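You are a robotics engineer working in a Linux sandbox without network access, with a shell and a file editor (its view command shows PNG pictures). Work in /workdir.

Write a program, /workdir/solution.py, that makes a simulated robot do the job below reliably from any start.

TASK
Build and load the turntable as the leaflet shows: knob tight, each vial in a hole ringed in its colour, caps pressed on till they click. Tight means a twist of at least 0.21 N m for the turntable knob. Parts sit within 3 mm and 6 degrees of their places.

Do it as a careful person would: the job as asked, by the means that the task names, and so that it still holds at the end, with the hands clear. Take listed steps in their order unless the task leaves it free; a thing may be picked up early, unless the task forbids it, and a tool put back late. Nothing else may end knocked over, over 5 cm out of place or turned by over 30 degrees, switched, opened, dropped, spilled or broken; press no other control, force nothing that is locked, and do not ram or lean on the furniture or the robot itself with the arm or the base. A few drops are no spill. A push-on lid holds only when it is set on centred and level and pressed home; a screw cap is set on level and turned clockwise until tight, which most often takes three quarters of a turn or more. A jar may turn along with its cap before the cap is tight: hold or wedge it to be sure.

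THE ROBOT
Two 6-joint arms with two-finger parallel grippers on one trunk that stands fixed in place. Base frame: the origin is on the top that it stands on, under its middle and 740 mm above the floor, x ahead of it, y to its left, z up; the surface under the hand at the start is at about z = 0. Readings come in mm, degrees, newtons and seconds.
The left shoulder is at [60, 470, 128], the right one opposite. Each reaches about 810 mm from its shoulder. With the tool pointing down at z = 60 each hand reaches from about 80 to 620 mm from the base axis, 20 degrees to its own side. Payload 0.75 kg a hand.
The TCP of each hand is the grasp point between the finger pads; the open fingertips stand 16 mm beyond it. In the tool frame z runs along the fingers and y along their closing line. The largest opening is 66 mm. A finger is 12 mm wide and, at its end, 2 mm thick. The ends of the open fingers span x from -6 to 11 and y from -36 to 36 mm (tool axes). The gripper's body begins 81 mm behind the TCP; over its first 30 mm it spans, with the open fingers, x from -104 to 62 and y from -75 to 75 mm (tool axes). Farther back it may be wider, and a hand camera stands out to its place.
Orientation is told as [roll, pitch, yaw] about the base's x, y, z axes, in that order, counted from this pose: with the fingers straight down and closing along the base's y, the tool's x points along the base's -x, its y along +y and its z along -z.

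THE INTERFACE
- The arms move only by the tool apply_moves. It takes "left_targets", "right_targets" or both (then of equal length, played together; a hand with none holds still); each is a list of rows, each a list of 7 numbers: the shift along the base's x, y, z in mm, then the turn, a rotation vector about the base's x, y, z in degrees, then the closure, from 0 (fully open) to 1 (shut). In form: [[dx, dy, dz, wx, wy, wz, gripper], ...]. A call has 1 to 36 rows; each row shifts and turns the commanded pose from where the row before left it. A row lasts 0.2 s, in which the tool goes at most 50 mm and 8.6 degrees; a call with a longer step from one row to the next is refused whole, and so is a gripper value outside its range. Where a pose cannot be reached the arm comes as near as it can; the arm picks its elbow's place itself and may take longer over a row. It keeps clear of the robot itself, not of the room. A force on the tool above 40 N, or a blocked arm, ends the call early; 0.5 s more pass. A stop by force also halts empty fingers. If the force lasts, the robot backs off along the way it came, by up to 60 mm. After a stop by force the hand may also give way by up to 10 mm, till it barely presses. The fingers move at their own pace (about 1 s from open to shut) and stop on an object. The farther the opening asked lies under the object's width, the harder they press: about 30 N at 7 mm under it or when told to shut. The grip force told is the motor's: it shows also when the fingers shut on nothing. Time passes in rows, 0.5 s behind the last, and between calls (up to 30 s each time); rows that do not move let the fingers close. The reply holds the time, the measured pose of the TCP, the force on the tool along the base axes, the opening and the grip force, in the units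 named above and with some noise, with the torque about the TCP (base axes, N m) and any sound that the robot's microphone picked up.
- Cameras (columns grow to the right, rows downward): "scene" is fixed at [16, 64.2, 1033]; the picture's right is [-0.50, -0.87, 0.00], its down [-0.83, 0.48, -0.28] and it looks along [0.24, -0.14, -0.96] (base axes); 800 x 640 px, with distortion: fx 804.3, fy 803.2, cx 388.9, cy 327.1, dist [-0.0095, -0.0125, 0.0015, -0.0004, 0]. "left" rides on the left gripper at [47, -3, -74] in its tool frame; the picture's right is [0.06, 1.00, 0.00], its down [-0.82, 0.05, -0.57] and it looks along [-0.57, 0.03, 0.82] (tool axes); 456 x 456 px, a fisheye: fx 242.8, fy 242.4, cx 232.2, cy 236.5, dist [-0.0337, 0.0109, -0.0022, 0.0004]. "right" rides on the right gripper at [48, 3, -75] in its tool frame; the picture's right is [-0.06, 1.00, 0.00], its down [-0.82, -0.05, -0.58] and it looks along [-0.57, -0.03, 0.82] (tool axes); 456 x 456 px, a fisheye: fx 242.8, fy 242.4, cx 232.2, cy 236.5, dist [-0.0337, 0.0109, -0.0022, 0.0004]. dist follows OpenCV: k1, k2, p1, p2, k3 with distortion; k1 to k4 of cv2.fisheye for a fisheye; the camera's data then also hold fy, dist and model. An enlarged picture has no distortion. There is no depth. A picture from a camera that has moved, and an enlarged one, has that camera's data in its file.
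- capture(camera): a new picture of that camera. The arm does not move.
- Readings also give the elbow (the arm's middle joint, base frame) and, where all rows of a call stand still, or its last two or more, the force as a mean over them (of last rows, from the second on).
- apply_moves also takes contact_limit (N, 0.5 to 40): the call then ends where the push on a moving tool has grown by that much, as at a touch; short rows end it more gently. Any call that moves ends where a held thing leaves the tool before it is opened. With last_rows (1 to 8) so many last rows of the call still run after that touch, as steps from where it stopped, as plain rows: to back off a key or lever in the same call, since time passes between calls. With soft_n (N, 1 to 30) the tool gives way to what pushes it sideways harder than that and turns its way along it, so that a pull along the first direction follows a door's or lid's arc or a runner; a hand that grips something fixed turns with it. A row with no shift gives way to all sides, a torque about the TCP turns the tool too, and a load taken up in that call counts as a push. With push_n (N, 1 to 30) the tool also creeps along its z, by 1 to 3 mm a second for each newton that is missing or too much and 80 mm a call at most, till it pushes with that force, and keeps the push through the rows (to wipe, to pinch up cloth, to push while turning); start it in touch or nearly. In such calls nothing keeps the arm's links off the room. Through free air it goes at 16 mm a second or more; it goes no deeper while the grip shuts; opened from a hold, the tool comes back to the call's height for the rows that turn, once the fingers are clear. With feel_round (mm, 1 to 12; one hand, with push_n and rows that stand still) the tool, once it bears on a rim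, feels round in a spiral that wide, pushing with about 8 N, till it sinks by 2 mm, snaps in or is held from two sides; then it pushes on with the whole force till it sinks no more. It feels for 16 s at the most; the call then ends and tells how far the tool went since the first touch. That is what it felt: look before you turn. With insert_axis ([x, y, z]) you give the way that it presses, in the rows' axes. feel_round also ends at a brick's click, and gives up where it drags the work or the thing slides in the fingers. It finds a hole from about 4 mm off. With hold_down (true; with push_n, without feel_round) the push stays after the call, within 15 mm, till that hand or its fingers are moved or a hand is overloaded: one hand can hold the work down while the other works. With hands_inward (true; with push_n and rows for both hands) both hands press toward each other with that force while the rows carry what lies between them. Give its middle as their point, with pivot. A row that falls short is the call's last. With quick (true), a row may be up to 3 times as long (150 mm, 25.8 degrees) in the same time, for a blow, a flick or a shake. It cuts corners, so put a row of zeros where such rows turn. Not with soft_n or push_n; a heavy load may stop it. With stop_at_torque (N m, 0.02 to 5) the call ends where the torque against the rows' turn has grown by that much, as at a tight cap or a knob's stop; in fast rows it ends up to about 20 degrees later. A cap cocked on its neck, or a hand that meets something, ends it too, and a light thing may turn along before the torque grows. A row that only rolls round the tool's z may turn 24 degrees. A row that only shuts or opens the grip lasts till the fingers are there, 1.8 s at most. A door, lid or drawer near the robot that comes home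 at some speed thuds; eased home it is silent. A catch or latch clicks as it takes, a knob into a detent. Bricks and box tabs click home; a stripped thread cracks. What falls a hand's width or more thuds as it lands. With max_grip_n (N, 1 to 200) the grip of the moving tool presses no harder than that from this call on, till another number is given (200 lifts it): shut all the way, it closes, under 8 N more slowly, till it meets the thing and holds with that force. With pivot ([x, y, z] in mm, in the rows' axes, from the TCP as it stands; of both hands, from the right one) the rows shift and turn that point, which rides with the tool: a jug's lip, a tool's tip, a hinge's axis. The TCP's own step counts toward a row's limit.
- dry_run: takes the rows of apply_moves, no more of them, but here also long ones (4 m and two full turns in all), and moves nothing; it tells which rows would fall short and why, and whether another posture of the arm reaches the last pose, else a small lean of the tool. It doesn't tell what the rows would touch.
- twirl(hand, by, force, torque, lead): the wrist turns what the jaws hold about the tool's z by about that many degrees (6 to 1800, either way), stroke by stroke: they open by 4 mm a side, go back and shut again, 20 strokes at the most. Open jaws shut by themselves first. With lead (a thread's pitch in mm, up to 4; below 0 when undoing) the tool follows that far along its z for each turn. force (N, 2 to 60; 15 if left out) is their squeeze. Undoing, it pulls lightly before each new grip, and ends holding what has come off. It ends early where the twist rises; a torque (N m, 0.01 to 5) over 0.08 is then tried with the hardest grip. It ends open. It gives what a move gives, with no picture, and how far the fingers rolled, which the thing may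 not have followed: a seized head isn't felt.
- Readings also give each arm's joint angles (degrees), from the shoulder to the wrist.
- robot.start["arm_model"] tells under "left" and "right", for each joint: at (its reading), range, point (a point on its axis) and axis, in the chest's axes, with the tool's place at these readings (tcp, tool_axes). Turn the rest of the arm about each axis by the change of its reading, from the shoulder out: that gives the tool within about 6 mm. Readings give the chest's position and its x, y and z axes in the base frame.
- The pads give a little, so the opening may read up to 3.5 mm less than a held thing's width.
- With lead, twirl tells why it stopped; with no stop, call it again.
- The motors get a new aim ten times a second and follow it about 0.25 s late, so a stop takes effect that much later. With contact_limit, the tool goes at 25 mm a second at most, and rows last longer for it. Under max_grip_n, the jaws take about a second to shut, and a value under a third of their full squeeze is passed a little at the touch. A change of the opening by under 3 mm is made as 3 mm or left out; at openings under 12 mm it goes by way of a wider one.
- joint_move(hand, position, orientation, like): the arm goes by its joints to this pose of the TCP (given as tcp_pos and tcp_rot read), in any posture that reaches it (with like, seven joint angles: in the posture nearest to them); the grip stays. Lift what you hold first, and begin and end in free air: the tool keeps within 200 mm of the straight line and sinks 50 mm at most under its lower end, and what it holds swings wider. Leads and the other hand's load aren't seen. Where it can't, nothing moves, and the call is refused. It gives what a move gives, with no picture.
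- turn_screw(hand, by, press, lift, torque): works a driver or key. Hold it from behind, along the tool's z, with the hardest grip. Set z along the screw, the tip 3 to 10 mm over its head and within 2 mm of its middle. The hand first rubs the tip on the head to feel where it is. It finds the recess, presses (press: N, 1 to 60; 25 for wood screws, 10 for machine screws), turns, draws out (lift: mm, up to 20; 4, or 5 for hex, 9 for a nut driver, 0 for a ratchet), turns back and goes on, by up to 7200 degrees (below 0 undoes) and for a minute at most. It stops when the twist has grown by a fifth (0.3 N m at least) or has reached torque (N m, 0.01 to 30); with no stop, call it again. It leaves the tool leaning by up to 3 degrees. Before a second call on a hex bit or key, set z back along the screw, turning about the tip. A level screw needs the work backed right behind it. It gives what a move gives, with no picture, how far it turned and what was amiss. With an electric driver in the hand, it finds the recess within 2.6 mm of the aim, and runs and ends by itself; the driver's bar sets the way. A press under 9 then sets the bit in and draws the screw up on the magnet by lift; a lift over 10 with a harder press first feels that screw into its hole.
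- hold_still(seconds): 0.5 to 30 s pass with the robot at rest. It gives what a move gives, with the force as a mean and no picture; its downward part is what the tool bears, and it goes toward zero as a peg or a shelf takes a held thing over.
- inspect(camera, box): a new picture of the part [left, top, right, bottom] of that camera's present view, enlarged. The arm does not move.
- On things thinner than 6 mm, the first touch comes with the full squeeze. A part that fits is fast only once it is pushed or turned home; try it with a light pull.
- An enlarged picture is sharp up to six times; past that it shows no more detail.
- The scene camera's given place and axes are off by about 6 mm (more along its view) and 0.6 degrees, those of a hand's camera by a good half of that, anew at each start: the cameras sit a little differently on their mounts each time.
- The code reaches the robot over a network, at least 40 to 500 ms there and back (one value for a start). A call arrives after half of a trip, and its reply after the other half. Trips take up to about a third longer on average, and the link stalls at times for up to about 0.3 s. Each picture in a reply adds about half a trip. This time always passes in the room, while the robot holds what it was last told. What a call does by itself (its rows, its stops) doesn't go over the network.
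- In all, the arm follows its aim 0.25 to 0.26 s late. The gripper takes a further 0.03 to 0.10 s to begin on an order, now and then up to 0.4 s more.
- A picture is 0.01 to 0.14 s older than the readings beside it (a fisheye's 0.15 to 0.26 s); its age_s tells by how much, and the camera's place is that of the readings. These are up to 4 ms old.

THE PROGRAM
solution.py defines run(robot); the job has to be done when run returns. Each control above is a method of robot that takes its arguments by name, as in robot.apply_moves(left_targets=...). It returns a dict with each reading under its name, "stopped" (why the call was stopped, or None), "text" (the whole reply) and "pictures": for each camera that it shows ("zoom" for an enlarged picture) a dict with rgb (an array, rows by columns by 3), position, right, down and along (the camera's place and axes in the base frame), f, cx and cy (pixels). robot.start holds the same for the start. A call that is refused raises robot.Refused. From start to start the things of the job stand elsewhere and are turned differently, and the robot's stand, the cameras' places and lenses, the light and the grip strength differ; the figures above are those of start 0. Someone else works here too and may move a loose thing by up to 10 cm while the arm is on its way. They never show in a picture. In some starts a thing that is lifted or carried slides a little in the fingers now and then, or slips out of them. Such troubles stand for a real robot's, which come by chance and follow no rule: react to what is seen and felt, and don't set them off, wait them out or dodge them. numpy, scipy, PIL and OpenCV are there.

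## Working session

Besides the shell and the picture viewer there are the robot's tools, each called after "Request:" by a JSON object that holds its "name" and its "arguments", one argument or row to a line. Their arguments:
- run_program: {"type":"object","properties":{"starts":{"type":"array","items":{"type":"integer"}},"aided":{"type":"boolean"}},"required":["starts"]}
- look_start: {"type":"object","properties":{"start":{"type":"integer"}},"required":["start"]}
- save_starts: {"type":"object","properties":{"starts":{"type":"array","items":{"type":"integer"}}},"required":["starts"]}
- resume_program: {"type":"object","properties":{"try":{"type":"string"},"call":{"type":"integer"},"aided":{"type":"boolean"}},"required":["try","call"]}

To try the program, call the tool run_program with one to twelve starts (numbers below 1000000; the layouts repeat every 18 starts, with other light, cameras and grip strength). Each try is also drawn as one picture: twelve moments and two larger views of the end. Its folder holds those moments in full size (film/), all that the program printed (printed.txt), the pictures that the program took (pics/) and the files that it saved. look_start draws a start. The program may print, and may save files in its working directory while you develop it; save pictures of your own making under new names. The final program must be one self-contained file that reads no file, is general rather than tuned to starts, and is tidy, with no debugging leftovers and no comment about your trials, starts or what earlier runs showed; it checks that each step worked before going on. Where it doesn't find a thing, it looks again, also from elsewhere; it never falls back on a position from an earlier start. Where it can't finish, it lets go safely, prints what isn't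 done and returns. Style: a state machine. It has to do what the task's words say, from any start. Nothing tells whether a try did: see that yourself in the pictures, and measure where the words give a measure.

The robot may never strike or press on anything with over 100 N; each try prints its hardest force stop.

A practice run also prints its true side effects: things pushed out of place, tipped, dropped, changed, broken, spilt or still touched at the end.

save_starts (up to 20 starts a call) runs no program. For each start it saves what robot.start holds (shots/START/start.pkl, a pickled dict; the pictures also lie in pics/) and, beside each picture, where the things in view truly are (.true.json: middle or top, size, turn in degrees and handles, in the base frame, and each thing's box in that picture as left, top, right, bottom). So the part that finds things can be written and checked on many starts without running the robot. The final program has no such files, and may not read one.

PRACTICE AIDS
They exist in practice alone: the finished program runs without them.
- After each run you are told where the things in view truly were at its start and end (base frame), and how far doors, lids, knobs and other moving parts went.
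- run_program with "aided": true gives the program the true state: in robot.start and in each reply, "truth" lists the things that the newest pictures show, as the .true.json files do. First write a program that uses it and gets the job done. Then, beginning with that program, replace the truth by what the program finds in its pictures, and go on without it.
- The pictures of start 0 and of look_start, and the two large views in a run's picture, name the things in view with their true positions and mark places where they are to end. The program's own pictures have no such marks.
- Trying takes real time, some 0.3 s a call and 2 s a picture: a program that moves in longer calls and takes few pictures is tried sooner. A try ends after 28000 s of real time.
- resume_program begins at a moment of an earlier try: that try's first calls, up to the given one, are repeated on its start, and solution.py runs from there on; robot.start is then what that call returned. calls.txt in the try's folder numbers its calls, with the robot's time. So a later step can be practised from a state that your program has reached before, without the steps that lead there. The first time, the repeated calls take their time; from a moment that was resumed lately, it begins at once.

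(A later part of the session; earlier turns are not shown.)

```bash
cd /workdir; cat src/a_head.py src/d_arm.py
```

```text
"""Build and load the turntable as the leaflet shows.

Order of work: three spacers on the pins, the hole plate (arrow over arrow), the
knob, six vials in the rings of their colour, six caps.  Lengths are in mm and
angles in radians, in the base frame, unless a name says otherwise.
"""
import itertools
import re
from copy import copy
from dataclasses import dataclass
from functools import cached_property

import cv2
import numpy as np
from scipy.spatial.transform import Rotation

DEG = np.pi / 180
EYE = np.eye(3)
UP = EYE[2]
DOWN = np.diag([-1.0, 1.0, -1.0])       # tool axes with the fingers straight down

# The parts, each in its own frame: origin under its middle, x toward its red arrow.
DISC_R = 82.0
BASE_TOP, PIN_TOP, SPINDLE_TOP = 24.0, 48.0, 69.0
PIN_CIRCLE, PIN_ANGLES = 34.0, (70 * DEG, 180 * DEG, 290 * DEG)
PLATE_SEAT, PLATE_THICK, HUB_TOP = 40.0, 4.0, 18.0
HOLE_CIRCLE, HOLE_R, RING_R = 62.0, 11.05, 16.1
CAP_SEAT, GROOVE, RACK_TOP = 60.7, 9.5, 16.0
LEAFLET_SLOPE, LEAFLET_HALF, LEAFLET_TOP = 60 * DEG, 213.0, 265.0
VIALS = ('blue', 'green', 'orange')
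RADIUS = dict(spacer=7.0, knob=15.5, cap=10.0, plate=15.5, **dict.fromkeys(VIALS, 10.25))
HEIGHT = dict(spacer=16.0, knob=16.0, cap=12.7, plate=HUB_TOP, **dict.fromkeys(VIALS, 45.0))

UPRIGHT, LYING, INVERTED = range(3)     # how a part rests, in quarter turns

# A colour is told by a weighted sum of red, green and blue; hues are in degrees.
TINT = dict(blue=(-.7, -.3, 1), green=(-.6, 1, -.4), orange=(1, 0, -1), spacer=(.6, .4, -1),
            knob=(-1, .5, .5), red=(1, -.5, -.5), light=(.33, .34, .33), dark=(-.33, -.34, -.33),
            plain=(0, 0, 0))
HUES = dict(red=(-20, 13), orange=(13, 34), spacer=(34, 62), green=(100, 160), knob=(160, 197),
            blue=(197, 240))

TIP = 16.0                              # the fingertips stand this far beyond the TCP
FULL_GAP = 66.0


# ---------------------------------------------------------------- geometry

def rot(vector):
    return cv2.Rodrigues(np.asarray(vector, float))[0]


def rot_vector(matrix):
    return Rotation.from_matrix(matrix).as_rotvec()


def rot_z(angle):
    return rot(UP * angle)


def nearest_rotation(matrix):
    u, _, vt = np.linalg.svd(matrix)
    return u @ vt


def wrap(angle):
    return (angle + np.pi) % (2 * np.pi) - np.pi


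def norm(vector):
    return np.linalg.norm(vector, axis=-1)


def polar(radius, angle, z=0.0):
    return np.stack(np.broadcast_arrays(radius * np.cos(angle), radius * np.sin(angle), z), -1)


def around(count):
    return np.arange(count) * 2 * np.pi / count


def flat(vector, z=0.0):
    return np.array([vector[0], vector[1], z], float)


def swing(source, target):
    """The smallest rotation that turns one unit vector onto another."""
    axis = np.cross(source, target)
    return rot(axis / (norm(axis) + 1e-12) * np.arctan2(norm(axis), source @ target))


class Pose:
    """A place p and axes R.  `a @ b` chains poses, `a(points)` maps points."""

    def __init__(self, p=(0, 0, 0), R=EYE):
        self.p, self.R = np.array(p, float), np.array(R, float)

    def __matmul__(self, other):
        return Pose(self(other.p), self.R @ other.R)

    def __call__(self, points):
        return np.asarray(points, float) @ self.R.T + self.p

    @property
    def inv(self):
        return Pose(-self.p @ self.R, self.R.T)

    @property
    def yaw(self):
        return np.arctan2(self.R[1, 0] - self.R[0, 1], self.R[0, 0] + self.R[1, 1])

    @property
    def tilt(self):
        return np.arccos(np.clip(self.R[2, 2], -1, 1))

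    def shifted(self, shift):
        return Pose(self.p + shift, self.R)

    def raised(self, height):
        return self.shifted(UP * height)

    def levelled(self, z):
        return Pose(flat(self.p, z), rot_z(self.yaw))


def middle_height(kind, posture):
    return RADIUS[kind] if posture == LYING else HEIGHT[kind] / 2


def resting(kind, posture):
    """A part's pose over the spot under its middle; on its side, its top points along x."""
    axes = rot([0, posture * np.pi / 2, 0])
    return Pose(UP * middle_height(kind, posture) - axes[:, 2] * HEIGHT[kind] / 2, axes)


def pin_place(index):
    return polar(PIN_CIRCLE, PIN_ANGLES[index], BASE_TOP)


def hole_place(index):
    return polar(HOLE_CIRCLE, index * np.pi / 4, PLATE_THICK)


# ---------------------------------------------------------------- moving and looking

# How far each joint's aim lies beyond its reading once it has moved backward or forward;
# for the shoulder this changes with the arm's outreach (per mm).
LAG = np.radians([[-.08, .26, -.85, -.15, -.17, -.15], [.08, .30, -.1, .2, .17, .17]])
SHOULDER_LAG = np.radians([-.0043, -.0014])
STRAIGHT_ARM = 596.0                    # longest distance asked for from shoulder to wrist
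OUT_OF_REACH = 'out of reach'


class Arm:
    """One arm.  Poses are true ones: the joint readings corrected by the calibration."""

    def __init__(self, robot, side):
        self.robot, self.side = robot, side
        self.chain = Chain(robot.start, side)
        self.offsets = np.zeros(6)
        self.lag = LAG.mean(0)
        self.closure, self.clicked = 0.0, False
        self.read(robot.start)
        self.told_mount = self.mount = self.tool.inv @ View(robot.start['pictures'][side]).told

    def read(self, reply):
        def value(name):
            return np.array(reply[f'{self.side}_{name}'], float)
        axes = Rotation.from_euler('xyz', value('tcp_rot'), degrees=True).as_matrix() @ DOWN
        self.reading = Pose(value('tcp_pos'), axes)
        self.q = self.chain.joints(self.reading)
        self.force, self.torque = value('contact_force'), value('wrist_torque')
        self.gap, self.squeeze = float(value('finger_gap')), float(value('grasp_force'))
        self.stopped = reply['stopped'] or OUT_OF_REACH * (OUT_OF_REACH in reply['text'])
        self.heard = str(reply.get('heard', ''))
        self.clicked |= bool(re.search('click|snap', self.heard))

    @property
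    def tool(self):
        return self.pose(self.q)

    def pose(self, q):
        return self.chain.pose(q + self.offsets)

    def joints(self, tool):
        return self.chain.joints(tool) - self.offsets

    def cramp(self, tool):
        """How badly the arm is folded up, or the hand near its shoulder; 0 for not at all."""
        lack = 135 + 90 * norm(tool.R[:2, 2]) - norm((tool.p - self.chain.shoulder)[:2])
        return (max(0, self.joints(tool)[2] / DEG - 149) / 4) ** 2 + (max(0, lack) / 10) ** 2

    def reaches(self, tool, margin=3 * DEG):
        wrist = (tool @ self.chain.home.inv)(self.chain.points[4])
        if norm(wrist - self.chain.shoulder) > STRAIGHT_ARM:
            return False
        q = self.joints(tool)
        return bool((q > self.chain.low + margin).all() and (q < self.chain.high - margin).all() and q[4] > 12 * DEG)

    def heading(self, point):
        """The direction from the shoulder to a point."""
        return np.arctan2(*(point - self.chain.shoulder)[1::-1])

    def view(self, picture):
        camera = self.tool @ self.mount
        view = View(picture)
        view.camera = Pose(camera.p, camera.R @ (self.reading @ self.told_mount).R.T @ view.told.R)
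        view.hide_fingers(self.tool, self.gap)
        return view

    def look(self):
        return self.view(self.robot.capture(camera=self.side)['pictures'][self.side])

    def zoom(self, wide, point, size):
        """An enlarged view of `size` mm round a point; `wide` is a full view from this pose."""
        half = np.clip(size / 2 * wide.scale(point), 38, 150)
        middle = np.clip(wide.pixel(point), half, wide.size - half)
        box = [int(v) for v in np.r_[middle - half, middle + half]]
        view = self.view(self.robot.inspect(camera=self.side, box=box)['pictures']['zoom'])
        view.balance(wide.gain)
        return view

    def lags(self, q):
        lags = LAG.copy()
        lags[:, 1] += SHOULDER_LAG * norm((self.chain.pose(q)([0, 0, -150]) - self.chain.shoulder)[:2])
        return lags

    def rows(self, path, stride):
        """Rows that lead through the joint angles of a path in spite of friction, and the lag after them."""
        q, lag, rows = self.q, self.lag, []
        for target in path:
            start = q + lag
            lag = np.where(np.abs(target - q) > .02 * DEG, np.choose(target > q, self.lags(target)), lag)
            q, count = target, 1
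            while True:
                poses = [self.chain.pose(a) for a in np.linspace(start, q + lag, count + 1)]
                steps = np.array([np.r_[b.p - a.p, rot_vector(b.R @ a.R.T) / DEG] for a, b in zip(poses, poses[1:])])
                excess = max(norm(steps[:, :3]).max() / stride, norm(steps[:, 3:]).max() / 8.4)
                if excess <= 1 and norm(q + lag - start) < 30 * DEG * count:
                    break
                count = max(count + 1, int(count * excess))
            rows += [[*map(float, step), self.closure] for step in steps]
        return rows, lag

    def play(self, rows, **options):
        """Play rows: the number of those that were begun."""
        for first in range(0, len(rows), 36):
            self.read(self.robot.apply_moves(**{self.side + '_targets': rows[first:first + 36]}, **options))
            if self.stopped:
                row = re.search(r'row (\d+)', self.stopped)
                return first + (int(row[1]) if row else 1)
        return len(rows)

    def rest(self, count):
        return [[0.0] * 6 + [self.closure]] * count

    def follow(self, path, stride=45.0, rest=3, **options):
        """Move through a list of joint angles.  False if the move was stopped."""
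        aim = self.chain.pose(self.q + self.lag)
        rows, self.lag = self.rows(path, stride)
        played = rows[:self.play(rows + self.rest(rest), **options)]
        if "on the row's line" in self.stopped:
            for row in np.array(played):
                aim = Pose(aim.p + row[:3], rot(row[3:6] * DEG) @ aim.R)
            way = row[:3] / (norm(row[:3]) + 1e-9)
            aim = aim.shifted(way * (way @ (self.reading.p - aim.p)))
            self.lag = np.clip(self.chain.joints(aim) - self.q, -2 * DEG, 2 * DEG)
        elif self.stopped:
            self.lag = np.zeros(6)
        return not self.stopped

    def line(self, target, start=None):
        """The joint angles along a straight line to a tool pose."""
        start = start or self.tool
        turn = rot_vector(target.R @ start.R.T)
        shares = np.linspace(0, 1, 2 + int(norm(target.p - start.p) / 20))[1:]
        return [self.joints(Pose(start.p + s * (target.p - start.p), rot(s * turn) @ start.R)) for s in shares]

    def nudge(self, shift):
        """Shift the aim slowly, wherever the tool has got to."""
        count = 1 + int(norm(shift) / 5)
        self.play([[*map(float, shift / count), 0.0, 0.0, 0.0, self.closure]] * count + self.rest(2))

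    def relax(self, weight=0.0):
        """Aim the joints at the middle of their play, so that the arm does not creep; the shoulder `weight` lower."""
        lag = self.lags(self.q).mean(0) + [0, weight, 0, 0, 0, 0]
        a, b = self.chain.pose(self.q + self.lag), self.chain.pose(self.q + lag)
        self.play([[*map(float, np.r_[b.p - a.p, rot_vector(b.R @ a.R.T) / DEG]), self.closure]])
        self.lag = lag

    def roll(self, angle, step=8 * DEG, **options):
        """Turn the last joint to an angle; a larger one is clockwise as seen from behind the hand."""
        angle *= self.chain.clockwise
        angles = np.linspace(self.q[5], angle, 2 + int(abs(angle - self.q[5]) / step))[1:]
        return self.follow([np.r_[self.q[:5], a] for a in angles], rest=1, **options)

    def press(self, push, rows, touching=False, **options):
        """Play rows while pushing down.  Once in touch, aim against the way the arm bends, lest the hand wander."""
        bend = self.chain.jacobian(self.q, self.reading([0, 0, TIP]))[:3, 1:5]
        axis = bend @ bend[2] if touching else UP
        self.play(rows, push_n=push, insert_axis=(-axis / norm(axis)).tolist(), **options)
        self.lag = np.zeros(6) if self.stopped else self.lags(self.q).mean(0) + [0, DEG, 0, 0, 0, 0]

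    def grip(self, gap, **options):
        self.closure = float(np.clip(1 - gap / FULL_GAP, 0, 1))
        self.play(self.rest(1), **options)


# ---------------------------------------------------------------- calibration

@dataclass
class Sighting:
    arm: Arm
    q: np.ndarray
    disc: str
    seen: Pose              # the disc in the camera's frame
    weight: np.ndarray      # turns the error of its pose into units of the expected error


class Calibration:
    """Finds the arms' joint offsets and camera mounts from views of the two level discs."""

    DOUBT = np.r_[np.radians([.5, .5, .5, 2.5, 2.5, 2.5]), 3.5, 3.5, 3.5, np.radians([.3, .3, .3])]
    NOISE = np.r_[.3, .3, .4, np.radians([.15, .15, .15])]

    def __init__(self, arms):
        self.arms, self.sightings, self.discs = arms, [], {}
        self.values = np.zeros((len(arms), 12))

    def add(self, arm, view, disc, fit):
        depth = np.r_[fit.pose.p - view.camera.p, 0, 0, 0] * (.006 if disc == 'base' else .002)
        covariance = 4 * np.linalg.inv(fit.firmness + 1e-6 * np.eye(6))
        covariance += np.diag(self.NOISE ** 2) + np.outer(depth, depth)
        weight = np.linalg.inv(np.linalg.cholesky(covariance))
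        self.sightings.append(Sighting(arm, arm.q, disc, view.camera.inv @ fit.pose, weight))

    def count(self, arm):
        return sum(s.arm is arm for s in self.sightings)

    def mount(self, arm, values):
        return Pose(arm.told_mount.p + values[6:9], rot(values[9:]) @ arm.told_mount.R)

    def solve(self, moves):
        """Fit, given the sightings before which their disc was moved: cost, values, disc poses."""
        values, places, keys = self.values.copy(), {}, []
        for index, sighting in enumerate(self.sightings):
            keys.append((sighting.disc, sum(m <= index for m in moves if self.sightings[m].disc == sighting.disc)))
        order = sorted(set(keys))
        for _ in range(4):
            jacobian = [np.eye(values.size, values.size + 3 * len(order)) / np.tile(self.DOUBT, len(values))[:, None]]
            errors = [(values / self.DOUBT).ravel()]
            for sighting, key in zip(self.sightings, keys):
                arm, which = sighting.arm, self.arms.index(sighting.arm)
                q = sighting.q + values[which, :6]
                tool = arm.chain.pose(q)
                camera = tool @ self.mount(arm, values[which])
                disc = camera @ sighting.seen
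                place = places.setdefault(key, disc.levelled(0))
                block = np.zeros((6, jacobian[0].shape[1]))
                block[:, 12 * which:12 * which + 12] = np.hstack([
                    arm.chain.jacobian(q, disc.p), np.vstack([tool.R, 0 * EYE]),
                    np.vstack([np.cross(tool.R.T, disc.p - camera.p).T, tool.R])])
                block[[0, 1, 5], values.size + 3 * order.index(key) + np.arange(3)] = -1
                jacobian.append(sighting.weight @ block)
                errors.append(sighting.weight @ np.r_[disc.p - place.p, rot_vector(disc.R @ place.R.T)])
            jacobian, errors = np.vstack(jacobian), np.concatenate(errors)
            step = np.linalg.lstsq(jacobian, -errors, rcond=None)[0]
            values += step[:values.size].reshape(values.shape)
            for key, (x, y, turn) in zip(order, step[values.size:].reshape(-1, 3)):
                places[key] = Pose(places[key].p + [x, y, 0], rot_z(turn) @ places[key].R)
        return errors @ errors, values, {key[0]: places[key] for key in order}

    def update(self):
        """Apply the best fit; where it is poor, allow that a disc was moved between two views."""
        moves, best = [], self.solve([])
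        while best[0] > 50 + 8 * len(self.sightings) and len(moves) < min(4, len(self.sightings) - 1):
            trials = {m: self.solve(moves + [m]) for m in range(1, len(self.sightings)) if m not in moves}
            moves.append(min(trials, key=lambda m: trials[m][0]))
            best = trials[moves[-1]]
        _, self.values, self.discs = best
        for arm, values in zip(self.arms, self.values):
            arm.offsets, arm.mount = values[:6], self.mount(arm, values)
```

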